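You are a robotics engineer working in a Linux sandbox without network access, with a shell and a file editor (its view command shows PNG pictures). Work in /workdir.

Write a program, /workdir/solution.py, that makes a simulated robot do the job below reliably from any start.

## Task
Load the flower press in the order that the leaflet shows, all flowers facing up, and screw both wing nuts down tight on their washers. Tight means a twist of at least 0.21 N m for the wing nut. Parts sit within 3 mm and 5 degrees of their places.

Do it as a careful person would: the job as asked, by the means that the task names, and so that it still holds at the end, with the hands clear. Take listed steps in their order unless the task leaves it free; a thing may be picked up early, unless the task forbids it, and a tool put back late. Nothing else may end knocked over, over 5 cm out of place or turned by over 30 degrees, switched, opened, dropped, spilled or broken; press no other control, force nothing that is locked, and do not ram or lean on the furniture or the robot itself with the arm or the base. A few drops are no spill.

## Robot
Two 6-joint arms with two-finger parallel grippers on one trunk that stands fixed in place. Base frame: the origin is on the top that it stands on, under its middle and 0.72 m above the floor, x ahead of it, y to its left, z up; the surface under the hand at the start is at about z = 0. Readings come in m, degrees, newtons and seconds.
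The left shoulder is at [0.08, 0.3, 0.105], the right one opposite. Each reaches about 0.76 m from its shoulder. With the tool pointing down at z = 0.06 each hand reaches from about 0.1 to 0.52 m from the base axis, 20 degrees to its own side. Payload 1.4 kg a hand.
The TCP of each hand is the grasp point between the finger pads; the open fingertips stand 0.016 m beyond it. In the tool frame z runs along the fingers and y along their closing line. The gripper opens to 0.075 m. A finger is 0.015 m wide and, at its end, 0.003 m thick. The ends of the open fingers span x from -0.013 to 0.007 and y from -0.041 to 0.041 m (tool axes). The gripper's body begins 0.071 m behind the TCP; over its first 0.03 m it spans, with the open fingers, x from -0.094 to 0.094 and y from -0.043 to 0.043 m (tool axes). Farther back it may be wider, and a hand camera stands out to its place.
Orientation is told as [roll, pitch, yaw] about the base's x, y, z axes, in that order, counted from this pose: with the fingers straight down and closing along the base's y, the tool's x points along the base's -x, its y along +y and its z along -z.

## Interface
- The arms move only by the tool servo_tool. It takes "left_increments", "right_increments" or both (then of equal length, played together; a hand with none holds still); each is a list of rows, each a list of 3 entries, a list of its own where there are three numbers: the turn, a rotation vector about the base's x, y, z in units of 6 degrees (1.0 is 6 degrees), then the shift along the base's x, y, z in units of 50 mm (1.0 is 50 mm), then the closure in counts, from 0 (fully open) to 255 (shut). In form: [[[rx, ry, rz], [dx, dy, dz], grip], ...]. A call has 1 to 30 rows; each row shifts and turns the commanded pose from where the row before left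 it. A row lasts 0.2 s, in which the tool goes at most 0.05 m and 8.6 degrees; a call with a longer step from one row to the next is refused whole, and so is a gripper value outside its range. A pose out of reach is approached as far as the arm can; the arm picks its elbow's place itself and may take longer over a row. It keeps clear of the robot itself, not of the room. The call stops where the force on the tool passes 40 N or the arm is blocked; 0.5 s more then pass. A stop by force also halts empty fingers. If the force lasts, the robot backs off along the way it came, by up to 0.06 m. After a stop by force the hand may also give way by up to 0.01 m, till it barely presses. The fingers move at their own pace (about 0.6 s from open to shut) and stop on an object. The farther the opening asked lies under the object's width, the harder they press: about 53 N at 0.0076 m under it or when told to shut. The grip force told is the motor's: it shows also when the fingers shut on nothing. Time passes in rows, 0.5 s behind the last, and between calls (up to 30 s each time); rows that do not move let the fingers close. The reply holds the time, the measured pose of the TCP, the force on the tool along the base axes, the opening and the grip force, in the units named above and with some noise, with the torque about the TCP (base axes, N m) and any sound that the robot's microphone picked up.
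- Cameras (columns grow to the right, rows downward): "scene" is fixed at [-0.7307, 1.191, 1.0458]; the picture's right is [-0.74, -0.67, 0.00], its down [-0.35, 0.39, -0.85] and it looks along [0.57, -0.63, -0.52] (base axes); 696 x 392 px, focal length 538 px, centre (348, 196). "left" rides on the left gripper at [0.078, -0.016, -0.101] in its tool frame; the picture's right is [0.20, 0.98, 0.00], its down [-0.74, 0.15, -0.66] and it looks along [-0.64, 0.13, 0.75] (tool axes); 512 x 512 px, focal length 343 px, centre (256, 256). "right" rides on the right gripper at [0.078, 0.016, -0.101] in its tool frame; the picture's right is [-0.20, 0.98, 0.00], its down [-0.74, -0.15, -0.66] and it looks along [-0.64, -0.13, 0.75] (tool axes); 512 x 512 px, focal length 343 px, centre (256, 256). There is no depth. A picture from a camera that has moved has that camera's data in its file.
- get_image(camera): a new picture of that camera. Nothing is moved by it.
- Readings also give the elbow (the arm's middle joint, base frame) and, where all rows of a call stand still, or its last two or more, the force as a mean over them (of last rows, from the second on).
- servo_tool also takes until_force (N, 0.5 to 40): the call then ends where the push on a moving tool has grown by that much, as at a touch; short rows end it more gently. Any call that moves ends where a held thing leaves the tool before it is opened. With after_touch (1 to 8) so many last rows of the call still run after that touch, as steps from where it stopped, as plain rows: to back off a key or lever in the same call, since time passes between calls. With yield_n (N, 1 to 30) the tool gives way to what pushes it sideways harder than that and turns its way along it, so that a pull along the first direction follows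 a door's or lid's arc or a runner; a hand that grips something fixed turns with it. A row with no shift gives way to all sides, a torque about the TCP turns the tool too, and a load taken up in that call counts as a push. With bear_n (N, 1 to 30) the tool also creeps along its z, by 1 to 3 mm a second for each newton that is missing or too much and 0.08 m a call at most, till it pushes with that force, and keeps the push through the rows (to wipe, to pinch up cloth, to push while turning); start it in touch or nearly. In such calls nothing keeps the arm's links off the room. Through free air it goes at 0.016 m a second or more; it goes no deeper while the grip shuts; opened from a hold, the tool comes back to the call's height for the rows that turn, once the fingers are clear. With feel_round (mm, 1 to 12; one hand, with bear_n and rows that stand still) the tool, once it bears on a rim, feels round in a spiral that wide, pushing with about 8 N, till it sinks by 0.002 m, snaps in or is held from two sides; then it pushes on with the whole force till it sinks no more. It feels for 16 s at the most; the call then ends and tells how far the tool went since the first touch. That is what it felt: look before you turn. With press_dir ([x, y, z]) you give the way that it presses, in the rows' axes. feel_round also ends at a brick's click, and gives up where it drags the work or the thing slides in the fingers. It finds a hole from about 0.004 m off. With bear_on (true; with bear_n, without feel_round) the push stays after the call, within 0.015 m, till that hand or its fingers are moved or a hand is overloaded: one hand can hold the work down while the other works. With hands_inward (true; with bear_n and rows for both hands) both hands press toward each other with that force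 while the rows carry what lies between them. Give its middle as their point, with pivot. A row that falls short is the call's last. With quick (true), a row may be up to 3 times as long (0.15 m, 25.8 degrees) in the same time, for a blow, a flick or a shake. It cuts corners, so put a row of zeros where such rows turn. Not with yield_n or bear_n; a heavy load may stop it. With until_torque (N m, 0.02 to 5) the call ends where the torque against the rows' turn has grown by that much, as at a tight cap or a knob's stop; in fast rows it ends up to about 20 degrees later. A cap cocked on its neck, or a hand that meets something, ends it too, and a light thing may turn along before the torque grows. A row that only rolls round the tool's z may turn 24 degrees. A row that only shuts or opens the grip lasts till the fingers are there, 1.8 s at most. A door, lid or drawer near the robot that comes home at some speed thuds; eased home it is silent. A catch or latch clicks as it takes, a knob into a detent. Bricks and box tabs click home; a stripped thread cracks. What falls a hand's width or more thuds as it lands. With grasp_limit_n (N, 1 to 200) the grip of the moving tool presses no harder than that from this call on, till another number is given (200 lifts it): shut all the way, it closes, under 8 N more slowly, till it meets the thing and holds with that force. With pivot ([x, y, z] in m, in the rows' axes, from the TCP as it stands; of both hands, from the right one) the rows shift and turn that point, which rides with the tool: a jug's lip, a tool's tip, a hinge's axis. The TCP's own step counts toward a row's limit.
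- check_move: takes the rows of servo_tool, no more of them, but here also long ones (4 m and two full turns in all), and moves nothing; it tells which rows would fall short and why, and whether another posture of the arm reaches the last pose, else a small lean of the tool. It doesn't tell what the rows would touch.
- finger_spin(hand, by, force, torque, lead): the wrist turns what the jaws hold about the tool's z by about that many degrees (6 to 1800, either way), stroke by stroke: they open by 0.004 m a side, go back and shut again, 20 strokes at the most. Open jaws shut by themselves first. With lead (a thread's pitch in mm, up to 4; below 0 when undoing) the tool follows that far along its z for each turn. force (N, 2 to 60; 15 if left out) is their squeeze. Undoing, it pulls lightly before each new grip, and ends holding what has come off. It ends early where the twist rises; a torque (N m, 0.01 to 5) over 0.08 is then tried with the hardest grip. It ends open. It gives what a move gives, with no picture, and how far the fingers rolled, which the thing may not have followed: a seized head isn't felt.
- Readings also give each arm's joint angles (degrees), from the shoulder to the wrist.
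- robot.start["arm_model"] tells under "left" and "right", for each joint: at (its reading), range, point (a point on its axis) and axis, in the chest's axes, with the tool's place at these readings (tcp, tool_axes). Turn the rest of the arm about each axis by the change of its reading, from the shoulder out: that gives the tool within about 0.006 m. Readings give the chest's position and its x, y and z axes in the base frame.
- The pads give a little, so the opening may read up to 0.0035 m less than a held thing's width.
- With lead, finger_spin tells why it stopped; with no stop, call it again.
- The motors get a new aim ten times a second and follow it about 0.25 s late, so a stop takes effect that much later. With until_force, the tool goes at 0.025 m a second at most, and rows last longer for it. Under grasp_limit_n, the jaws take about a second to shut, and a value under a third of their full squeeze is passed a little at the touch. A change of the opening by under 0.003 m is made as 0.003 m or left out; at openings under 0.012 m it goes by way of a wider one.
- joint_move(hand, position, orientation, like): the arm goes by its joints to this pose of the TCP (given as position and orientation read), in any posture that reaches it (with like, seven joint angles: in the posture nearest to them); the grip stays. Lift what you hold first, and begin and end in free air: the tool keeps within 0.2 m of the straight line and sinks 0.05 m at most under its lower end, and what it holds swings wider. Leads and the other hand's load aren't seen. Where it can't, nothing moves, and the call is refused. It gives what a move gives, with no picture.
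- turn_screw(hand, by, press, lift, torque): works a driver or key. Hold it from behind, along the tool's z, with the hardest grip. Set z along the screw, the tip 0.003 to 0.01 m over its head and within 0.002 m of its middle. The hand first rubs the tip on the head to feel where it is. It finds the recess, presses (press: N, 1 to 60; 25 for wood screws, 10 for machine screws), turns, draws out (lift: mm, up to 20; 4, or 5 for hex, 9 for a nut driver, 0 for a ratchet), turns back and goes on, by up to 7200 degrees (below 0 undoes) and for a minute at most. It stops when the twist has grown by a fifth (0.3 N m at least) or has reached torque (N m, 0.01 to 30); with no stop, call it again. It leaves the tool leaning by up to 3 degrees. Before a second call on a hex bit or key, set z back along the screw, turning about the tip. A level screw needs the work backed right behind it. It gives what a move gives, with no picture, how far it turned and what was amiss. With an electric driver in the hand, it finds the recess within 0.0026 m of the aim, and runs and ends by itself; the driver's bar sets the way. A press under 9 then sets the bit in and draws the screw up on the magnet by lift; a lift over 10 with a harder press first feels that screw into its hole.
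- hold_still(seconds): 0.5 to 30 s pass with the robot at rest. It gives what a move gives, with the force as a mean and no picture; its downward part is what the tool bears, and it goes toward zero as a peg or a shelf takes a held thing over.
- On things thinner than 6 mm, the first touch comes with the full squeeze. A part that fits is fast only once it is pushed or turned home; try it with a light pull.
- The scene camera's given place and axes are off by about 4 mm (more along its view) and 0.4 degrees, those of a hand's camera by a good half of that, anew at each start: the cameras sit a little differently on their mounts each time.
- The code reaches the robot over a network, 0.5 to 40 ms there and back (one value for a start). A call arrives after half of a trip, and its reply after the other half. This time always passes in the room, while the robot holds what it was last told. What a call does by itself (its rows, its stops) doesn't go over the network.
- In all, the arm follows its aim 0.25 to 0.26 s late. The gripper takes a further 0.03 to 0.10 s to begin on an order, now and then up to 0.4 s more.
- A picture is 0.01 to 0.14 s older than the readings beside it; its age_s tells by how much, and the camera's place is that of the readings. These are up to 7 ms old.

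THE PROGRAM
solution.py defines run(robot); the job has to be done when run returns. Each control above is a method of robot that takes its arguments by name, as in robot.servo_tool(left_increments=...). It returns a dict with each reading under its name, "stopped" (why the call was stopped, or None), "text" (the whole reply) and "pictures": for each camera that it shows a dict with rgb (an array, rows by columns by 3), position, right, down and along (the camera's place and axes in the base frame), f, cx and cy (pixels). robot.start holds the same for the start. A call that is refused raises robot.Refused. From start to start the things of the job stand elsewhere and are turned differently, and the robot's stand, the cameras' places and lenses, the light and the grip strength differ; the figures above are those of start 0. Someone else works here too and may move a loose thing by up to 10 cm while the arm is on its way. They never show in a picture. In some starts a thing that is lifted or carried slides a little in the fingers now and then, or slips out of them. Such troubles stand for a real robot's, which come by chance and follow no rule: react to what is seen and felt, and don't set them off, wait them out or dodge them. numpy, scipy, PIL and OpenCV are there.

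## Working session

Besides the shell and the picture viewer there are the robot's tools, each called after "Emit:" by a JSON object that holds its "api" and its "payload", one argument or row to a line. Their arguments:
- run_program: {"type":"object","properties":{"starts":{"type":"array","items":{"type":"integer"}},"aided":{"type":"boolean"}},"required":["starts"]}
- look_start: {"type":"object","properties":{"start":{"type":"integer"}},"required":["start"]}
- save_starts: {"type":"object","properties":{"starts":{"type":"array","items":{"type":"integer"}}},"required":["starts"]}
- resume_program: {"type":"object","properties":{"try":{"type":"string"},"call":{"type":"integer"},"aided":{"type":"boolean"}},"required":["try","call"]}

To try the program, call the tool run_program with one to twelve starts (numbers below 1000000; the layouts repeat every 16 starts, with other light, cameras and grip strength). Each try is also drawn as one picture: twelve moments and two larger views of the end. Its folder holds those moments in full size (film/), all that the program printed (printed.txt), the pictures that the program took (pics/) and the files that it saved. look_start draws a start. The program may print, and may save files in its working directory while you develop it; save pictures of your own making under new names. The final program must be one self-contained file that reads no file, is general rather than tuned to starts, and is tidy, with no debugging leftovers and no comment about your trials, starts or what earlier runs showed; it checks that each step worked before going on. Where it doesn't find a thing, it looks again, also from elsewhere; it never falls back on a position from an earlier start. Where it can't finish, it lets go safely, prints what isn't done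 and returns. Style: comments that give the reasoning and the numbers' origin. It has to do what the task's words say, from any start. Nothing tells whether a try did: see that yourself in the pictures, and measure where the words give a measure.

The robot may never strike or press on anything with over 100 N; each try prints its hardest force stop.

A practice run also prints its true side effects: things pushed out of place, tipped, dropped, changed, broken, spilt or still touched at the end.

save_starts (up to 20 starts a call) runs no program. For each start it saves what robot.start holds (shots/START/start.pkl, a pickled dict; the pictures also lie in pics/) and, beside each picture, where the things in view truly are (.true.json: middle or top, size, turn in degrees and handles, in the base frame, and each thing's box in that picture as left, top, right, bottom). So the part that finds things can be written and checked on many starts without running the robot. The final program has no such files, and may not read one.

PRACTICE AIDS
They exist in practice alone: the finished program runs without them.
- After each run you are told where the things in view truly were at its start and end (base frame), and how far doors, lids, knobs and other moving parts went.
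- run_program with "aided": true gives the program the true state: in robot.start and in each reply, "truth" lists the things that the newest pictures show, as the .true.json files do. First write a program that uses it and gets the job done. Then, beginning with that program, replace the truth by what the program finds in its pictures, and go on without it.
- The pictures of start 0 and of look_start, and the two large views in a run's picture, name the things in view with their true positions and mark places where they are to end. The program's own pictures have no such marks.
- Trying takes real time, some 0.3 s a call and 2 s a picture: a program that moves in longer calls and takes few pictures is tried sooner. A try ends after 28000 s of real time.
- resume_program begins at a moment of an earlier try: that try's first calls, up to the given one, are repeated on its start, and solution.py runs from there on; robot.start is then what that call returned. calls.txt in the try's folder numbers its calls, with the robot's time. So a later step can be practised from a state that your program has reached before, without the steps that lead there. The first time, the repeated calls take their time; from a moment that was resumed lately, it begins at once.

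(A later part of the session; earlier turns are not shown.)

```bash
cd /workdir/dev; cat p1_geom.py p2_view.py
```

```text
import cv2
import numpy as np
from scipy.optimize import linear_sum_assignment, minimize
from scipy.spatial.transform import Rotation

# ---------------------------------------------------------------------------
# Rigid motions, as 4 x 4 matrices. Lengths are in metres, angles in degrees
# unless they are part of a twist (rotation vector in radians, then a shift).
# ---------------------------------------------------------------------------

MM = 1e-3
EX, EY, EZ = np.eye(3)
FINGERS_DOWN = np.diag([-1.0, 1.0, -1.0])   # the tool's axes at orientation [0, 0, 0]


def frame(rot=np.eye(3), pos=(0, 0, 0)):
    out = np.eye(4)
    out[:3, :3], out[:3, 3] = rot, pos
    return out


def shift(*vec):
    return frame(pos=np.hstack(vec))


def inverse(pose):
    return frame(pose[:3, :3].T, -pose[:3, :3].T @ pose[:3, 3])


def carry(pose, points):
    return np.asarray(points, float) @ pose[:3, :3].T + pose[:3, 3]


def unit(vec):
    vec = np.asarray(vec, float)
    return vec / np.maximum(np.linalg.norm(vec, axis=-1, keepdims=True), 1e-12)


def rotation(vec):
    return cv2.Rodrigues(np.asarray(vec, float))[0]


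def rotation_vector(rot):
    return Rotation.from_matrix(rot).as_rotvec()


def twisted(twist, pivot=(0, 0, 0)):
    """The motion that turns by twist[:3] about pivot and shifts by twist[3:]."""
    rot = rotation(twist[:3])
    return frame(rot, pivot - rot @ pivot + twist[3:])


def turn(axis, degrees, pivot=(0, 0, 0)):
    return twisted(np.r_[unit(axis) * np.radians(degrees), 0, 0, 0], np.asarray(pivot, float))


def twist_between(start, goal):
    """The twist about the origin of start that takes it to goal."""
    return np.r_[rotation_vector(goal[:3, :3] @ start[:3, :3].T), goal[:3, 3] - start[:3, 3]]


def apart(a, b):
    """How far two poses are apart; a turn counts by the way that it makes at 0.1 m."""
    return np.linalg.norm(twist_between(a, b) * [0.1, 0.1, 0.1, 1, 1, 1])


def between(start, goal, share):
    return twisted(twist_between(start, goal) * share, start[:3, 3]) @ start


def angle_between(a, b):
    return np.degrees(np.arccos(np.clip(unit(a) @ unit(b), -1, 1)))


def heading(vec):
    return np.degrees(np.arctan2(vec[1], vec[0]))


def wrap(angle, period=360.0):
    return (angle + period / 2) % period - period / 2


def tool_pose(pos, yaw, pitch=0.0):
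    """Fingers down at pos. A positive pitch swings the wrist over to the camera's side."""
    rot = turn(EZ, yaw)[:3, :3] @ turn(EY, -pitch)[:3, :3] @ FINGERS_DOWN
    return frame(rot, pos)


def tool_yaw(pose):
    return heading(pose[:3, 1]) - 90.0


def cross_matrix(vec):
    return np.array([[0, -vec[2], vec[1]], [vec[2], 0, -vec[0]], [-vec[1], vec[0], 0]])


def twist_moved(arm):
    """Re-expresses a twist about a point for a point that lies by arm from it."""
    out = np.eye(6)
    out[3:, :3] = -cross_matrix(arm)
    return out


# ---------------------------------------------------------------------------
# The kit. Everything is worked out in the mat's frame: origin on the table under
# the middle of the mat, x across it (away from the robot), y along it, z up.
# The sizes are those of the parts, measured against the mat's printed grid.
# ---------------------------------------------------------------------------

MAT_HALF = np.array([0.120, 0.420])
MAT_TOP = 0.006
GRID = 0.020
RAIL_TOP = 0.015                 # the flat parts wait on low rails, clear of the mat
RAIL_ROWS = (0.145, 0.227, 0.309, 0.391, -0.145, -0.227, -0.309, -0.390)
PEDESTALS = ((-0.085, -0.025), (-0.085, -0.075))   # and the washers on short posts
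PEDESTAL_TOP = 0.016
HALF_LENGTH = 0.100              # of the base, the lid, the pads and the blotters
HOLE_SPAN = 0.083                # their holes and the bolts lie this far from the middle
HOLE_RADIUS = 0.0038


# ---------------------------------------------------------------------------
# Pictures
# ---------------------------------------------------------------------------

def sample(image, pixels):
    """Bilinear values at any array of pixel places; NaN outside the picture."""
    flat = np.clip(pixels.reshape(-1, 2), -1e4, 1e4).astype(np.float32)
    count = len(flat)
    flat = np.vstack([flat, np.zeros((1024 - count % 1024, 2), np.float32)]).reshape(-1, 1024, 2)
    out = cv2.remap(image, flat[..., 0], flat[..., 1], cv2.INTER_LINEAR,
                    borderMode=cv2.BORDER_CONSTANT, borderValue=(np.nan,) * 4)
    return out.reshape(-1, *image.shape[2:])[:count].reshape(*pixels.shape[:-1], *image.shape[2:])


def grown(mask, size):
    """A mask grown by size pixels, or shrunk if size is negative."""
    kernel = cv2.getStructuringElement(cv2.MORPH_ELLIPSE, (2 * abs(size) + 1,) * 2)
    return (cv2.dilate if size > 0 else cv2.erode)(mask.astype(np.uint8), kernel) > 0


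def tukey(residual, scale):
    return np.clip(1 - (residual / scale) ** 2, 0, 1) ** 2


class View:
    """A picture and the pose of its camera (axes: right, down, along)."""

    def __init__(self, picture):
        self.rgb = np.asarray(picture["rgb"], np.float32)
        self.f = picture["f"]
        self.centre = np.array([picture["cx"], picture["cy"]]) - 0.5   # pixel middles are whole numbers
        u, _, vt = np.linalg.svd(np.array([picture["right"], picture["down"], picture["along"]]).T)
        self.told = frame(u @ vt, picture["position"])
        self.pose = self.told
        self.tool = None             # the pose of the hand that carries the camera
        self.surprise = None         # from the expected pose to the one measured on the grid, if it was
        self.smooth = cv2.GaussianBlur(self.rgb, (0, 0), 0.8)
        red, green, blue = np.moveaxis(self.smooth + 8, 2, 0)
        # Ratios of the colour channels don't depend on how bright the light is. The mat has from
        # 0.05 (glare, in a warm light) to 0.8 of this one, white about 0, wood and card less.
        self.blueness = np.log((green + blue) / 2 / red)
        self.bluish = (self.blueness > -0.02) & (blue > green) & (blue > 45) & (red < 235)
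        self.clear = np.zeros(self.rgb.shape[:2], bool)   # the pixels that the hand does not hide
        self.clear[3:-3, 3:-3] = True

    def shows(self, pixels):
        cols, rows = np.moveaxis(np.clip(pixels.round(), 0, np.array(self.clear.shape[::-1]) - 1).astype(int), -1, 0)
        return self.clear[rows, cols]

    @property
    def eye(self):
        return self.pose[:3, 3]

    def project(self, points, pose=None):
        pose = self.pose if pose is None else pose
        local = (np.asarray(points, float) - pose[:3, 3]) @ pose[:3, :3]
        return local[..., :2] / np.maximum(local[..., 2:], 1e-3) * self.f + self.centre

    def rays(self, pixels, pose=None):
        pose = self.pose if pose is None else pose
        flat = (np.asarray(pixels, float) - self.centre) / self.f
        return np.concatenate([flat, np.ones(flat.shape[:-1] + (1,))], -1) @ pose[:3, :3].T

    def on_plane(self, pixels, height, pose=None):
        pose = self.pose if pose is None else pose
        rays = self.rays(pixels, pose)
        return pose[:3, 3] + rays * ((height - pose[2, 3]) / np.minimum(rays[..., 2:], -1e-3))

    def pixel_jacobian(self, points, normals, pivot, pose=None):
        """How far the points' images go along normals for a twist of the points about pivot."""
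        pose = self.pose if pose is None else pose
        local = (points - pose[:3, 3]) @ pose[:3, :3]
        slope = np.c_[normals, -(normals * local[:, :2]).sum(1) / local[:, 2]] * (self.f / local[:, 2:])
        slope = slope @ pose[:3, :3].T
        return np.c_[np.cross(points - pivot, slope), slope]

    def line_normals(self, points, tangents, pose=None):
        pixels = self.project(points, pose)
        along = unit(self.project(points + tangents * MM, pose) - pixels)
        return pixels, np.c_[along[:, 1], -along[:, 0]]


def bare_mat(spots):
    """Whether the blue of the mat shows at these places while the kit is laid out."""
    x, y = np.abs(spots[..., 0]), spots[..., 1]
    press = (x < 0.033) & (np.abs(y) < 0.104)   # with its cradle
    parts = (x < HALF_LENGTH) & (np.abs(y[..., None] - RAIL_ROWS).min(-1) < 0.027)
    return (x < MAT_HALF[0]) & (np.abs(y) < MAT_HALF[1]) & ~press & ~parts


class GridLines:
    """The thin light lines of the mat's grid in one picture. They give the camera's true pose
    to about 0.1 mm, where the motors' readings are off by up to 20 mm and 6 degrees."""

    def __init__(self, view):
        self.view = view
        self.palest = None           # the mat's least blueness, once its lines have been fitted
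        level = cv2.GaussianBlur(np.log(view.rgb @ np.float32([0.6, 0.4, 0]) + 15), (0, 0), 1.3)
        gx, gy = cv2.Sobel(level, -1, 1, 0) / 8, cv2.Sobel(level, -1, 0, 1) / 8
        xx, yy, xy = (cv2.Sobel(level, -1, *order) / 4 for order in ((2, 0), (0, 2), (1, 1)))
        spread = np.hypot((xx - yy) / 2, xy)
        across, along = (xx + yy) / 2 - spread, (xx + yy) / 2 + spread   # principal curvatures
        angle = 0.5 * np.arctan2(2 * xy, xx - yy) + np.pi / 2
        nx, ny = np.cos(angle), np.sin(angle)
        step = -(gx * nx + gy * ny) / np.minimum(across, -1e-9)          # to the line's crest
        inside = grown(grown(view.bluish, 1), -4) & view.clear
        grain = np.median(np.abs(along[inside])) + 1e-6 if inside.any() else 1.0
        crest = (inside & (np.abs(step * nx) < 0.55) & (np.abs(step * ny) < 0.55)
                 & (-across > 3 * grain) & (np.abs(along) < -0.5 * across))
        rows, cols = np.nonzero(crest)
        normals = np.c_[nx[crest], ny[crest]]
        pixels = np.c_[cols, rows] + step[crest, None] * normals
        # Sharpened edges have bright fringes that would pass for lines, but their two sides differ.
        one, other = (np.log(sample(view.smooth, pixels + side * normals) + 15) for side in (-5, 5))
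        line = np.abs(one - other).max(1) < 0.12
        self.pixels, self.tangents = pixels[line], normals[line] @ [[0, 1], [-1, 0]]
        self.weights = np.minimum(-across[crest] / grain / 8, 1)[line]

    def sorted_by_axis(self, pose):
        """The crest pixels that run along the grid, and which coordinate is constant on each."""
        spots = self.view.on_plane(self.pixels, MAT_TOP, pose)
        runs = np.abs(unit(self.view.on_plane(self.pixels + self.tangents, MAT_TOP, pose) - spots))
        axis = (runs[:, 0] > runs[:, 1]).astype(int)
        keep = (runs[:, :2].min(1) < 0.33) & (np.linalg.norm(spots - pose[:3, 3], axis=1) < 0.55)
        return self.pixels[keep], axis[keep], self.weights[keep]

    def search(self, pose):
        """Like fit, from a rough pose: first finds the tilt, turn and height at which the lines
        repeat every 20 mm."""
        pixels, axis, weights = self.sorted_by_axis(pose)
        if len(pixels) < 200:
            return None
        some = np.linspace(0, len(pixels) - 1, 700).astype(int)
        rays, axis, weights = self.view.rays(pixels[some], pose), axis[some], weights[some]
        weights = np.stack([weights * (axis == 0), weights * (axis == 1)], 1).astype(np.complex64)
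        # Steps of 1.75 degrees and 2 % keep the lines within a third of a square over the picture.
        heights = (pose[2, 3] - MAT_TOP) * np.exp(np.arange(-0.14, 0.141, 0.02))
        steps = np.radians(np.arange(-8.75, 8.8, 1.75))
        best = (0.0,)
        for vec in np.stack(np.meshgrid(steps, steps, steps), -1).reshape(-1, 3):
            turned = rays @ rotation(vec).T
            slope = np.where(axis, turned[:, 1], turned[:, 0]) / -turned[:, 2]
            phase = (2 * np.pi / GRID * np.outer(heights, slope)).astype(np.float32)
            sums = (np.cos(phase) + 1j * np.sin(phase)) @ weights
            k = np.abs(sums).sum(1).argmax()
            if np.abs(sums[k]).sum() > best[0]:
                best = (np.abs(sums[k]).sum(), vec, heights[k], -np.angle(sums[k]) / (2 * np.pi) * GRID)
        _, vec, height, place = best
        place = place + np.round((pose[:2, 3] - place) / GRID) * GRID
        return self.fit(frame(rotation(vec) @ pose[:3, :3], [*place, height + MAT_TOP]))

    def fit(self, pose):
        """Refines a pose that is good to a third of a square. Returns it with its information
        matrix (for a twist about the camera), or None if the lines don't bear it out."""
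        pixels, axis, weights = self.sorted_by_axis(pose)
        if len(pixels) < 150:
            return None
        index, tangents = np.arange(len(axis)), np.eye(3)[1 - axis]
        damping = np.diag([np.radians(2) ** -2] * 3 + [0.01 ** -2] * 3)
        for scale in (8, 6, 4, 2.5, 1.5, 1.2, 1.0, 1.0):
            spots = self.view.on_plane(pixels, MAT_TOP, pose)
            spots[index, axis] = np.round(spots[index, axis] / GRID) * GRID
            expected, normals = self.view.line_normals(spots, tangents, pose)
            miss = ((pixels - expected) * normals).sum(1)
            trust = weights * tukey(miss, scale) * (np.abs(spots[:, :2]) < MAT_HALF - 0.005).all(1)
            jac = -self.view.pixel_jacobian(spots, normals, pose[:3, 3], pose)
            normal = jac.T @ (jac * trust[:, None])
            pose = twisted(np.linalg.solve(normal + damping, jac.T @ (trust * miss)), pose[:3, 3]) @ pose
        # Chance alone puts about a sixth of the weight within a pixel of a line; a true fit 0.7.
        if trust.sum() < 0.45 * weights.sum() or min(trust[axis == 0].sum(), trust[axis == 1].sum()) < 25:
            return None
        self.palest = np.percentile(sample(self.view.blueness, pixels[trust > 0.3]), 5)
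        return pose, normal   # as if each pixel were good to 1 px: neighbours' errors go together

    def right_square(self, pose):
        """The grid repeats, so it leaves whole squares open. The mat's outline, the press and the rows
        of parts settle that. Returns None unless one choice leads the rest by 150 sampled pixels."""
        view = self.view
        pixels = np.stack(np.meshgrid(np.arange(2, 512, 4), np.arange(2, 512, 4)), -1).reshape(-1, 2)
        pixels = pixels[view.shows(pixels) & (view.smooth[pixels[:, 1], pixels[:, 0]].max(1) > 25)]
        votes = np.clip((view.blueness[pixels[:, 1], pixels[:, 0]] - (0.7 * self.palest - 0.04)) / 0.05, -1, 1)
        spots = view.on_plane(pixels, 0.012, pose)[:, :2]   # between the mat's height and the parts'
        steps = np.arange(-4, 5) * GRID
        scores = sorted((votes[bare_mat(spots + [dx, dy])].sum(), dx, dy) for dx in steps for dy in steps)
        return self.fit(shift(*scores[-1][1:], 0) @ pose) if scores[-1][0] - scores[-2][0] > 150 else None


def find_mat(scene):
    """The mat's pose in the base frame, to a centimetre or two, from the fixed camera: where the
    pattern of dark blue between light parts fits best, seen from above. None if it fits nowhere."""
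    cell = 0.004
    xs, ys = np.arange(-0.15, 0.75, cell), np.arange(-1.0, 1.0, cell)
    ground = np.stack(np.broadcast_arrays(xs[:, None], ys[None, :], 0.012), -1)
    rgb = np.log(np.nan_to_num(sample(scene.smooth, scene.project(ground)), nan=100) + 15)
    darkness = cv2.GaussianBlur(rgb[..., 0], (0, 0), 0.05 / cell) - rgb[..., 0]
    votes = np.clip(darkness, -0.4, 0.4) + np.clip(rgb[..., 2] - rgb[..., 0], -0.1, 0.4)
    reach = int(np.hypot(*MAT_HALF) / cell) + 8
    grid = np.stack(np.meshgrid(*[np.arange(-reach, reach + 1) * cell] * 2, indexing="ij"), -1)
    best = (-np.inf,)
    for yaw in np.arange(-30, 30.1, 1.0):
        spots = grid @ turn(EZ, yaw)[:2, :2]
        blue, near = bare_mat(spots), (np.abs(spots) < MAT_HALF + 0.025).all(-1)
        pattern = blue / blue.sum() - (near & ~blue) / (near & ~blue).sum()
        score = cv2.filter2D(votes, -1, pattern.astype(np.float32), borderType=cv2.BORDER_CONSTANT)
        i, j = np.unravel_index(score.argmax(), score.shape)
        best = max(best, (score[i, j], yaw, xs[i], ys[j]))
    return shift(best[2], best[3], 0) @ turn(EZ, best[1]) if best[0] > 0.15 else None
```

```bash
cd /workdir/dev; cat p3_shape.py p3r_read.py p5_parts.py
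```

```text
# ---------------------------------------------------------------------------
# Shapes, and fitting their outlines to the edges in pictures
# ---------------------------------------------------------------------------

def ring(radius, z, x=0.0, count=24):
    angles = np.linspace(0, 2 * np.pi, count, endpoint=False)
    return np.c_[x + radius * np.cos(angles), radius * np.sin(angles), np.full(count, z)]


class Shape:
    """A thing in its own frame: convex pieces, given by their corners; the rims of its holes; and faces
    whose borders show as edges, each with the number of its piece. Rims and faces run anticlockwise
    when seen from the side on which they show."""

    def __init__(self, pieces, rims=(), faces=(), plain=False):
        self.pieces, self.details = list(pieces), [(None, rim) for rim in rims] + list(faces)
        self.plain = plain           # whether its colour stays the same from the edge inward

    def hulls(self, view, pose):
        """Each piece's silhouette, as a loop of its corners."""
        loops = []
        for piece in self.pieces:
            points = carry(pose, piece)
            order = cv2.convexHull(view.project(points).astype(np.float32), returnPoints=False)
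            loops.append(points[order[:, 0]])
        return loops

    def mask(self, view, pose):
        out = np.zeros(view.rgb.shape[:2], np.uint8)
        for loop in self.hulls(view, pose):
            cv2.fillConvexPoly(out, np.clip(view.project(loop), -4000, 4000).round().astype(np.int32), 1)
        return out > 0

    def outline(self, view, pose, spacing=3.0):
        """Points on the visible outline, their pixels, and the normals there, away from the thing."""
        loops, owners = self.hulls(view, pose), list(range(len(self.pieces)))
        for owner, loop in self.details:
            loop = carry(pose, loop)
            if angle_between(np.cross(loop[1] - loop[0], loop[2] - loop[1]), view.eye - loop[0]) < 78:
                loops.append(loop)
                owners.append(owner)
        corners = [view.project(loop) for loop in loops]
        sides = [np.roll(loop, -1, 0) - loop for loop in corners]
        outward = [unit(side[:, ::-1] * [1, -1]) for side in sides]
        found = []
        for k, (loop, owner) in enumerate(zip(loops, owners)):
            ends = np.r_[0, np.cumsum(np.minimum(np.linalg.norm(sides[k], axis=1), 900))]
            gap = spacing / 2.5 if owner is None else spacing
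            stations = np.arange(gap / 2, ends[-1], gap)
            side = np.searchsorted(ends, stations) - 1
            share = ((stations - ends[side]) / (ends[side + 1] - ends[side]))[:, None]
            points = loop[side] * (1 - share) + loop[(side + 1) % len(loop)] * share
            pixels = view.project(points)
            keep = np.ones(len(points), bool)
            for other in range(len(self.pieces)):
                if owner not in (None, other):
                    keep &= (pixels @ outward[other].T - (corners[other] * outward[other]).sum(1)).max(1) > 0.5
            found.append(np.c_[points, pixels, outward[k][side]][keep])
        found = np.vstack(found)
        return found[:, :3], found[:, 3:5], found[:, 5:]


def nearest_edges(view, pixels, normals, reach, plain):
    """Along each normal, the offset to the likeliest edge within reach pixels, and its weight."""
    steps = np.arange(-reach - 3, reach + 1.6, 0.5)
    line = pixels[:, None] + steps[:, None] * normals[:, None]
    beside = normals[:, None, ::-1] * [0.8, -0.8]
    profile = sum(sample(view.rgb, line + k * beside) for k in (-1, 0, 1)) / 3
    slope = np.nan_to_num(np.linalg.norm(profile[:, 5:-1] - profile[:, 3:-3], axis=2))
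    steps, before, peak, after = steps[5:-3], slope[:, :-2], slope[:, 1:-1], slope[:, 2:]
    strength = peak / (peak + 20) * ((peak >= before) & (peak > after) & (peak > 5))
    if plain:
        deep = np.log(sample(view.smooth, pixels - (reach + 4) * normals) + 20)
        strength = strength * np.nan_to_num(
            1 / (1 + (np.linalg.norm(np.log(profile[:, 1:-7] + 20) - deep[:, None], axis=2) / 0.3) ** 2))
    row, best = np.arange(len(pixels)), (strength * np.exp(-0.5 * (steps / reach) ** 2)).argmax(1)
    before, peak, after = before[row, best], peak[row, best], after[row, best]
    offsets = steps[best] + 0.25 * (after - before) / np.maximum(2 * peak - before - after, 1e-3)
    # The pictures' gamma makes the brighter side of an edge look wider, by up to 0.4 px.
    inner, outer = (np.nan_to_num(profile[row, best + k].sum(1)) + 30 for k in (2, 8))
    return offsets - 0.6 * (inner - outer) / (inner + outer), strength[row, best]


class Fit:
    """A shape's pose fitted to its outline in some pictures, starting from a guess. The guess
    counts as a measurement too: spread tells how good it is (degrees about axes, then metres along them)."""

    def __init__(self, shape, guess, views, spread, reaches=(6, 4, 2.5, 1.5), ignore=None, axes=np.eye(3)):
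        axes = np.kron(np.eye(2), axes)
        sigma = np.maximum(np.r_[np.radians(spread[:3]), spread[3:]], 1e-6)
        prior = axes @ np.diag(sigma ** -2.0) @ axes.T
        pose = guess
        for reach in reaches:
            jac, offsets, weights = np.zeros((0, 6)), np.zeros(0), np.zeros(0)
            for view in views:
                points, pixels, normals = shape.outline(view, pose)
                keep = view.shows(pixels) if ignore is None else ~ignore(points, pixels, view)
                found = nearest_edges(view, pixels[keep], normals[keep], reach, shape.plain)
                jac = np.vstack([jac, view.pixel_jacobian(points[keep], normals[keep], pose[:3, 3])])
                offsets, weights = np.r_[offsets, found[0]], np.r_[weights, found[1]]
            step = np.zeros(6)
            for scale in (2.0, 1.0, 0.7, 0.6):
                trust = weights * tukey(offsets - jac @ step, scale * reach)
                self.information = jac.T @ (jac * trust[:, None])
                step = np.linalg.solve(self.information + prior,
                                       jac.T @ (trust * offsets) + prior @ twist_between(pose, guess))
            pose = twisted(step, pose[:3, 3]) @ pose
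        self.pose, self.count = pose, len(offsets)
        # The share of the outline that lies on an edge: about 0.15 by chance, 0.5 to 0.8 when right.
        self.support = (weights * tukey(offsets - jac @ step, 1.5)).sum() / max(self.count, 1)


def best_fit(shape, guesses, views, spread, reaches, enough=1.0, **options):
    """The best of the fits from several guesses; the first one with enough support will do."""
    best = None
    for guess in guesses:
        fit = Fit(shape, guess, views, spread, reaches, **options)
        best = fit if best is None or fit.support > best.support else best
        if best.support > enough:
            break
    return best


def rounded_outline(half_width, radius, z, inset=0.0):
    arc = np.array([[np.cos(a), np.sin(a)] for a in np.radians([0, 30, 60, 90])]) * (radius - inset)
    corner = arc + [HALF_LENGTH - radius, half_width - radius]
    return np.array([[sx * x, sy * y, z] for sx in (-1, 1) for sy in (-1, 1) for x, y in corner])


# The flat parts: origin in the middle of the top face, x along them. A pad's or a blotter's top
# face stands out from its darker sides. The lid's does not, so its whole silhouette is used.
SHEET = Shape([np.array([[x, y, 0] for x in (-HALF_LENGTH, HALF_LENGTH) for y in (-0.027, 0.027)])],
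              [ring(HOLE_RADIUS, 0, x) for x in (-HOLE_SPAN, HOLE_SPAN)], plain=True)
BOARD = Shape([np.vstack([rounded_outline(0.028, 4 * MM, z * MM, inset * MM)
                          for z, inset in ((0, 0.8), (-0.8, 0), (-9.2, 0), (-10, 0.8))])],
              [ring(HOLE_RADIUS, -0.8 * MM, x) for x in (-HOLE_SPAN, HOLE_SPAN)])


# A finger in cross sections, in mm in the tool's frame: z, its back edge's x, its front edge's x,
# its inner face (from the half opening) and its outer face. Measured with the other hand's camera.
FINGER = np.array([[16, -4.9, 4.3, 0, 2.3], [14.5, -6.9, 6.3, 0, 2.4], [5, -15.3, 6.3, 0, 4.1],
                   [-20, -37, 6.3, 0.5, 12], [-35, -53, 6.3, 1.5, 21], [-43, -66, 6.3, 2, 27],
                   [-50, -95, 6.3, 2, 27], [-62, -95, 6.3, 2, 27]]) * MM
TIP = FINGER[0, 0]


def finger_shape(opening, cuts=None):
    """Both fingers, each as a stack of convex slices between the given cross sections."""
    cuts = cuts or [(k, k + 1) for k in range(len(FINGER) - 1)]
    return Shape([np.array([[x, side * (opening / 2 + y), z] for z, *section in FINGER[first:last + 1]
                            for x in section[:2] for y in section[2:]])
                  for side in (-1, 1) for first, last in cuts])


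def hand_points(*openings):
    """Points all over the fingers, at each of these openings, and on the gripper's body and camera."""
    depths = np.r_[FINGER[:, 0], np.arange(0.012, -0.06, -0.004)]
    sections = np.array([np.interp(-depths, -FINGER[:, 0], FINGER[:, k]) for k in range(5)]).T
    fingers = [[x, side * (opening / 2 + y), z] for z, back, front, *faces in sections
               for x in np.linspace(back, front, 2 + int((front - back) / 0.008))
               for y in faces for side in (-1, 1) for opening in openings]
    body = [[x, y, z] for z, front in ((-0.071, 0.094), (-0.104, 0.110))
            for x in np.linspace(-0.094, front, 26) for y in np.linspace(-0.043, 0.043, 12)]
    return np.array(fingers + body)


def block(x, y, half_x, half_y, top):
    return np.array([[x + sx * half_x, y + sy * half_y, top] for sx in (-1, 1) for sy in (-1, 1)])


class Relief:
    """A map of the heights of some convex things, for planning where the hand fits."""
    CELL, SIZE = MM, 1500

    def __init__(self, things):
        self.heights = np.zeros((self.SIZE, self.SIZE), np.float32)
        for points in sorted(things, key=lambda points: points[:, 2].max()):
            cv2.fillConvexPoly(self.heights, cv2.convexHull(self.cells(points)), float(points[:, 2].max()))
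        self.widened = cv2.dilate(self.heights, np.ones((5, 5), np.uint8))

    def cells(self, points):
        return np.clip(np.round(points[..., :2] / self.CELL) + self.SIZE // 2, 0, self.SIZE - 1).astype(np.int32)

    def under(self, points):
        cells = self.cells(points)
        return self.heights[cells[..., 1], cells[..., 0]].astype(float)

    def met(self, view, pixel, above):
        """Where the ray through a pixel first comes within above of a level surface."""
        spots = view.on_plane(np.tile(pixel, (150, 1)), np.linspace(BOLT_TOP, 0, 150)[:, None] + above)
        lower = spots[:, 2] - above - self.under(spots)
        floor = self.under(spots[np.argmax((lower < 0.01 * MM) & (lower > -2 * MM))])
        return view.on_plane(pixel, floor + above)

    def clearance(self, tool, hand):
        """How far the hand could sink. It keeps 2 mm from things sideways, and above them from 0.3 mm
        at the fingertips to 5 mm at the body."""
        points = carry(tool, hand)
        cells = self.cells(points)
        margins = 0.3 * MM + 0.06 * np.maximum(TIP - 5 * MM - hand[:, 2], 0)
        return (points[:, 2] - margins - self.widened[cells[:, 1], cells[:, 0]]).min()


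# The wing nut: origin in the middle of its seating face, z along its bore, x along its wings.
WING = np.array([[5.6, 1.8], [8.4, 1.7], [14.4, 6.8], [16.3, 12.1], [15.3, 15.7], [12.1, 16.8], [8.8, 14.9],
                 [5.4, 8.8]]) * MM
WING_TIP, HUB_RADIUS, HUB_HEIGHT = WING[3], 7 * MM, 8 * MM
WING_FACES = [(piece, np.array([[side * x, y * 1.3 * MM, z] for x, z in WING])[::-side * y])
              for piece, side in ((1, -1), (2, 1)) for y in (-1, 1)]
NUT = Shape([np.vstack([ring(HUB_RADIUS, 0), ring(5.4 * MM, HUB_HEIGHT)])]
            + [np.vstack([face for owner, face in WING_FACES if owner == piece]) for piece in (1, 2)],
            [ring(3 * MM, 0)[::-1], ring(3 * MM, HUB_HEIGHT)], WING_FACES)
WASHER_THICKNESS = 1.6 * MM
WASHER = Shape([ring(9.05 * MM, 0, count=32)], [ring(3.45 * MM, 0)])   # its top face
BOLT_TOP, BASE_TOP = 0.059, 0.018


def bolts_shape(foot, sides=(-1, 1)):
    """The bolts from the height foot up, in the press's frame (x along it, z = 0 on the table)."""
    cuts = ((2.9 * MM, foot), (2.9 * MM, BOLT_TOP - 1.5 * MM), (2.0 * MM, BOLT_TOP))
    return Shape([np.vstack([ring(*cut, side * HOLE_SPAN) for cut in cuts]) for side in sides],
                 [ring(2.05 * MM, BOLT_TOP, side * HOLE_SPAN) for side in sides])


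# ---------------------------------------------------------------------------
# Reading the leaflet
# ---------------------------------------------------------------------------

# The share of red, green and blue that each blotter's flowers take out of the light, on the page
# and on their paper. Unlike the colours themselves, this holds in any light.
BLOTTERS = {"pink": unit([0.22, 0.71, 0.67]), "yellow": unit([0.13, 0.23, 0.96]), "purple": unit([0.46, 0.77, 0.44])}


def panel_points(depths, across=(-24, -12, 0, 12, 24)):
    """Points in each of the first ten panels (five to a row, 78.5 by 84 mm), in mm from the middle
    of the panel's top edge and slanting as the drawings do. The page's y is to its left, z up it."""
    return np.array([[[0, 78.5 * (2 - panel % 5) - right, -84 * (panel // 5) - depth - 0.15 * right]
                      for depth in depths for right in across] for panel in range(10)]) * MM


def read_leaflet(view):
    """The layers that panels 2 to 9 add, or None if the ten panels don't all show. The leaflet leans
    back on the raised table behind the mat; its pose is the one that puts its drawings on ink."""
    dimmest = view.smooth.min(2) + 5
    paper = cv2.morphologyEx(dimmest, cv2.MORPH_CLOSE, np.ones((45, 45), np.uint8))
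    ink = cv2.GaussianBlur(np.minimum((1 - dimmest / paper) / 0.25, 1), (0, 0), 1.0)
    drawn = panel_points((40, 47, 56))
    blank = np.hstack([panel_points((26, 74), (-12, 0, 12, 24)), panel_points((42, 54), (-39, 39))])

    def page(x, y, z, yaw, lean):
        return shift(x, y, z) @ turn(EZ, yaw) @ turn(EY, lean)

    def contrast(points):
        values = np.nan_to_num(sample(ink, view.project(points)), nan=0.5)
        return values[..., :drawn.shape[1]].mean(-1) - values[..., drawn.shape[1]:].mean(-1)

    pattern = np.hstack([drawn, blank])
    places = np.stack(np.meshgrid(np.arange(0.23, 0.34, 0.01), np.arange(-0.24, 0.24, 0.008),
                                  np.arange(0.355, 0.39, 0.007)), -1).reshape(-1, 3)
    best = (-1.0,)
    for yaw in range(-12, 13, 4):
        scores = contrast(places[:, None, None] + carry(page(0, 0, 0, yaw, 30), pattern)).mean(1)
        best = max(best, (scores.max(), *places[scores.argmax()], yaw, 30))
    steps = np.array([5 * MM, 5 * MM, 5 * MM, 2, 2])
    found = minimize(lambda change: -contrast(carry(page(*best[1:] + change * steps), pattern)).mean(),
                     np.zeros(5), method="Nelder-Mead", options={"initial_simplex": np.eye(6)[:, :5]})
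    pose = page(*best[1:] + found.x * steps)
    debug('leaflet', np.array(best[1:] + found.x * steps) * [1e3, 1e3, 1e3, 1, 1], contrast(carry(pose, pattern)))
    floating = panel_points((38, 40, 42))
    if not view.shows(view.project(carry(pose, floating[:9]))).all() or contrast(carry(pose, pattern))[:9].min() < 0.4:
        return None
    # The new layer floats on top in each drawing. The paper beside it tells the light's colour.
    layer, white = (np.median(sample(view.smooth, view.project(carry(pose, points))), axis=1)
                    for points in (floating, panel_points((24, 26))))
    absorbed = np.log(white / layer)[1:8]
    # The pads are the four darkest. The three blotters are told apart by their tints.
    pale = np.argsort(np.linalg.norm(absorbed, axis=1))[:len(BLOTTERS)]
    likeness = unit(absorbed[pale]) @ np.array(list(BLOTTERS.values())).T
    names = {pale[row]: list(BLOTTERS)[col] for row, col in zip(*linear_sum_assignment(-likeness))}
    debug(absorbed.astype(float).round(2).tolist(), likeness.max(1))
    return [names.get(k, "pad") for k in range(len(absorbed))] + ["lid"]


# ---------------------------------------------------------------------------
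# The parts, and the ways to take them
# ---------------------------------------------------------------------------

HARDEST = 200                    # as a grip limit, this lifts the limit
OPEN_HAND = hand_points(MAX_OPENING)
FINGER_ROOM = 0.012              # the open fingers stand this much wider than the part


class Grip:
    """A point of a part between the pads, which close along a line of it (both in the part's frame).
    depths: how far the fingertips should reach past the point, and how far they must."""

    def __init__(self, part, point, closing, pitch, depths, widths=None):
        self.part, self.point, self.closing, self.pitch, self.depths = part, point, closing, pitch, depths
        self.exact = widths is None  # whether the part stays as it lies when the fingers close
        # The pads give by up to 3.5 mm, and a part that is gripped a little askew reads wider.
        self.widths = widths or (part.width - 3.5 * MM, part.width + 2.5 * MM)
        self.opening = self.widths[1] - 2.5 * MM + FINGER_ROOM
        self.hand = hand_points(np.mean(self.widths), self.opening)

    def tool(self, relief, pose=None):
        """The tool's pose, as deep as the things around allow; None if that is not deep enough."""
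        pose = self.part.pose if pose is None else pose
        point, closing = carry(pose, self.point), pose[:3, :3] @ self.closing
        if not self.exact:
            closing = unit(closing * [1, 1, 0])
        down = unit(closing[2] * closing - EZ)
        tool = (frame(np.c_[np.cross(closing, down), closing, down], point) @ turn(EY, -self.pitch)
                @ shift(0, 0, self.depths[0] - TIP))
        tool = shift(0, 0, max(0, -relief.clearance(tool, self.hand))) @ tool
        return tool if TIP - carry(inverse(tool), point)[2] > self.depths[1] else None


class Part:
    """A loose part. pose is where it was last seen; in_hand is its pose in the tool's frame."""
    # How far off a pose may be when it is looked at again (degrees, metres), for the fits.
    spread = (2, 3, 3, 4 * MM, 4 * MM, 3 * MM)
    reaches = (10, 6, 4, 2.5, 1.5)
    slip = (3, 4, 3, 3 * MM, 3 * MM, 3 * MM)   # likewise, in the hand

    def __init__(self, name, shape, width, squeeze, holes):
        self.name, self.shape = name, shape
        self.width, self.squeeze = width, squeeze   # between the fingers, and their force in N
        self.holes = np.array(holes, float)         # where the bolts enter it
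        self.pose = self.in_hand = self.grip = self.support = self.merit = None

    def seen(self, fit, view):
        """Takes a fit as its pose. Its merit is the greater, the more of it showed and the nearer."""
        self.pose, self.support = fit.pose, fit.support
        self.merit = fit.support ** 2 * fit.count / np.linalg.norm(fit.pose[:3, 3] - view.eye)
        return self

    def corners(self, pose=None):
        return carry(self.pose if pose is None else pose, np.vstack(self.shape.pieces))

    def is_at(self, pose):
        """Whether something seen at this pose is this same part."""
        return np.linalg.norm(pose[:2, 3] - self.pose[:2, 3]) < 0.018

    def underside(self, pose):
        return self.corners(pose)

    def resting(self, pose, relief, gap=0.0):
        """The pose raised or lowered till the part is gap above what lies under it."""
        points = self.underside(pose)
        return shift(0, 0, gap - (points[:, 2] - relief.under(points)).min()) @ pose

    def refit(self, views, spread=None):
        """The best fit within a centimetre or so of where it was last seen."""
        guesses = [shift(x * MM, y * MM, 0) @ self.pose for x in (0, -6, 6) for y in (0, -6, 6)]
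        return best_fit(self.shape, guesses, views, spread or self.spread, self.reaches, 0.55)


class Strip(Part):
    """A pad, a blotter or the lid. It is held by its long edges, so nothing touches the flowers."""
    FACE = np.array([[x, y, 0] for x in np.arange(-99, 100, 3) for y in np.arange(-26, 27, 4)
                     if np.hypot(abs(x) - HOLE_SPAN / MM, y) > 8]) * MM   # points all over it, except at the holes

    def __init__(self, name):
        # The gentlest grips that keep them from turning in the fingers; far too little to buckle a sheet.
        shape, width, self.thickness, squeeze = {"pad": (SHEET, 0.054, 0.004, 8), "lid": (BOARD, 0.056, 0.010, 25)
                                                 }.get(name, (SHEET, 0.054, 0.002, 5))
        super().__init__(name, shape, width, squeeze, [[x, 0, -self.thickness] for x in (-HOLE_SPAN, HOLE_SPAN)])

    def is_at(self, pose):
        seen = inverse(self.pose) @ pose
        return abs(seen[0, 3]) < 0.1 and abs(seen[1, 3]) < 0.025 and abs(seen[1, 0]) < 0.2

    def underside(self, pose):
        return carry(pose, self.FACE - self.thickness * EZ)

    def lies_on(self, pose):
        """Whether some of it is above a strip at that pose."""
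        points = carry(inverse(pose) @ self.pose, self.FACE)
        above = points[(np.abs(points[:, :2]) < [HALF_LENGTH, 0.028]).all(1), 2]
        return len(above) > 5 and above.mean() > 0

    def grips(self):
        """Near its middle, so that it hangs level, and with both holes in the camera's view.
        The first ones bring it onto the press the way round that the leaflet draws."""
        depths = (min(self.thickness + 3 * MM, 10 * MM), 0.0)
        return [Grip(self, way * x * EX, way * EY, pitch, depths) for way in (1, -1)
                for pitch in (15, 28, 0) for x in (-0.018, 0.0, -0.036, 0.018)]


class Washer(Part):
    spread = (1, 1, 0, 3 * MM, 3 * MM, 0.2 * MM)   # it lies flat, at a height that is known
    reaches = (6, 4, 2.5, 1.5)
    slip = (4, 4, 0, 2 * MM, 2 * MM, MM)
    thickness = WASHER_THICKNESS

    def __init__(self):
        super().__init__("washer", WASHER, 0.018, HARDEST, [[0, 0, -WASHER_THICKNESS]])

    def grips(self):
        return [Grip(self, np.zeros(3), self.pose[:3, :3].T @ turn(EZ, yaw)[:3, 1], pitch, (3.2 * MM, 0.0))
                for pitch in (0, 20, 40, -25) for yaw in (-90, 90, -60, 60, -120, 120, -30, 30, 0, -150, 150, 180)]


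class Nut(Part):
    """A wing nut. It is handled by the tips of its wings, and by its hub where they can't be reached."""
    TILTS = (117, 97, 133, 149)      # of its bore: lying on the flat, or partly on the mat's edge
    spread = (1.5, 1.5, 6, 3 * MM, 3 * MM, 0.3 * MM)   # one picture can't tell how far off so small a thing is
    ROUGH = (6, 6, 6, 3 * MM, 3 * MM, 2 * MM)          # while it isn't known how it lies
    reaches = (6, 4, 4, 2.5, 1.5)
    slip = (6, 2, 2, 0.5 * MM, 2 * MM, 2 * MM)

    def __init__(self):
        super().__init__("wing nut", NUT, 2 * WING_TIP[0], HARDEST, [[0, 0, 0]])
        self.free_twists = []        # what the wrist felt while the nut still ran freely on its bolt
        self.tight = False

    @property
    def tilt(self):
        return angle_between(self.pose[:3, 2], EZ)

    @property
    def wings(self):
        return heading(self.pose[:3, 0])

    def wing_grips(self, pitches):
        """The fingertips stay 5 mm above its seat, so that they clear the washer."""
        return [Grip(self, WING_TIP[1] * EZ, way * EX, pitch, (WING_TIP[1] - 5 * MM, 0.5 * MM))
                for pitch in pitches for way in (1, -1)]

    @staticmethod
    def wings_level(pose):
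        """With one wing up on the mat's edge, the other is too low for a fingertip to catch it."""
        return abs(pose[2, 0]) < np.sin(np.radians(6))

    def useful_grips(self, pose):
        """The grips by which it can be screwed on, or else stood up, from this pose.
        For that, the hand leans as far toward the wings as the table allows. On the raised lid it can lean the
        other way by 45 degrees (fingers' backs down) or 60 (camera down). From the tilt that is left, the
        nut falls onto its seat by itself if that is under 47 degrees; 35 leaves a margin."""
        tilt, grips = angle_between(pose[:3, 2], EZ), []
        if tilt < 20:
            return self.wing_grips([0])
        for grip in self.wing_grips((40, 35, 30, 25, 20, -30, -25, -20, -15, -10)):
            camera_side = np.cross(pose[:3, :3] @ grip.closing, -EZ) @ pose[:3, 2]
            left = tilt - abs(grip.pitch) - (45 if grip.pitch > 0 else 60)
            if camera_side * grip.pitch > 0 and left < 36 and self.wings_level(pose):
                grips.append((left, grip))
        return [grip for _, grip in sorted(grips, key=lambda entry: entry[0])]

    def grips(self):
        """Any grip that will do to move it, the most upright first."""
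        across = self.pose[:3, :3].T @ unit(np.cross(EZ, self.pose[:3, 0]))
        along = self.pose[:3, :3].T @ unit(self.pose[:3, 0] * [1, 1, 0])
        grips = []
        for pitch in (0, 15, -15, 30, -30, 42):
            grips += self.wing_grips([pitch]) * bool(self.wings_level(self.pose))
            grips += [Grip(self, 5 * MM * EZ, way * unit(across + skew * along), pitch, (5 * MM, -1.0 * MM),
                           (5 * MM, 24 * MM)) for skew in (0, 0.45, -0.45) for way in (1, -1)]
        return grips
```

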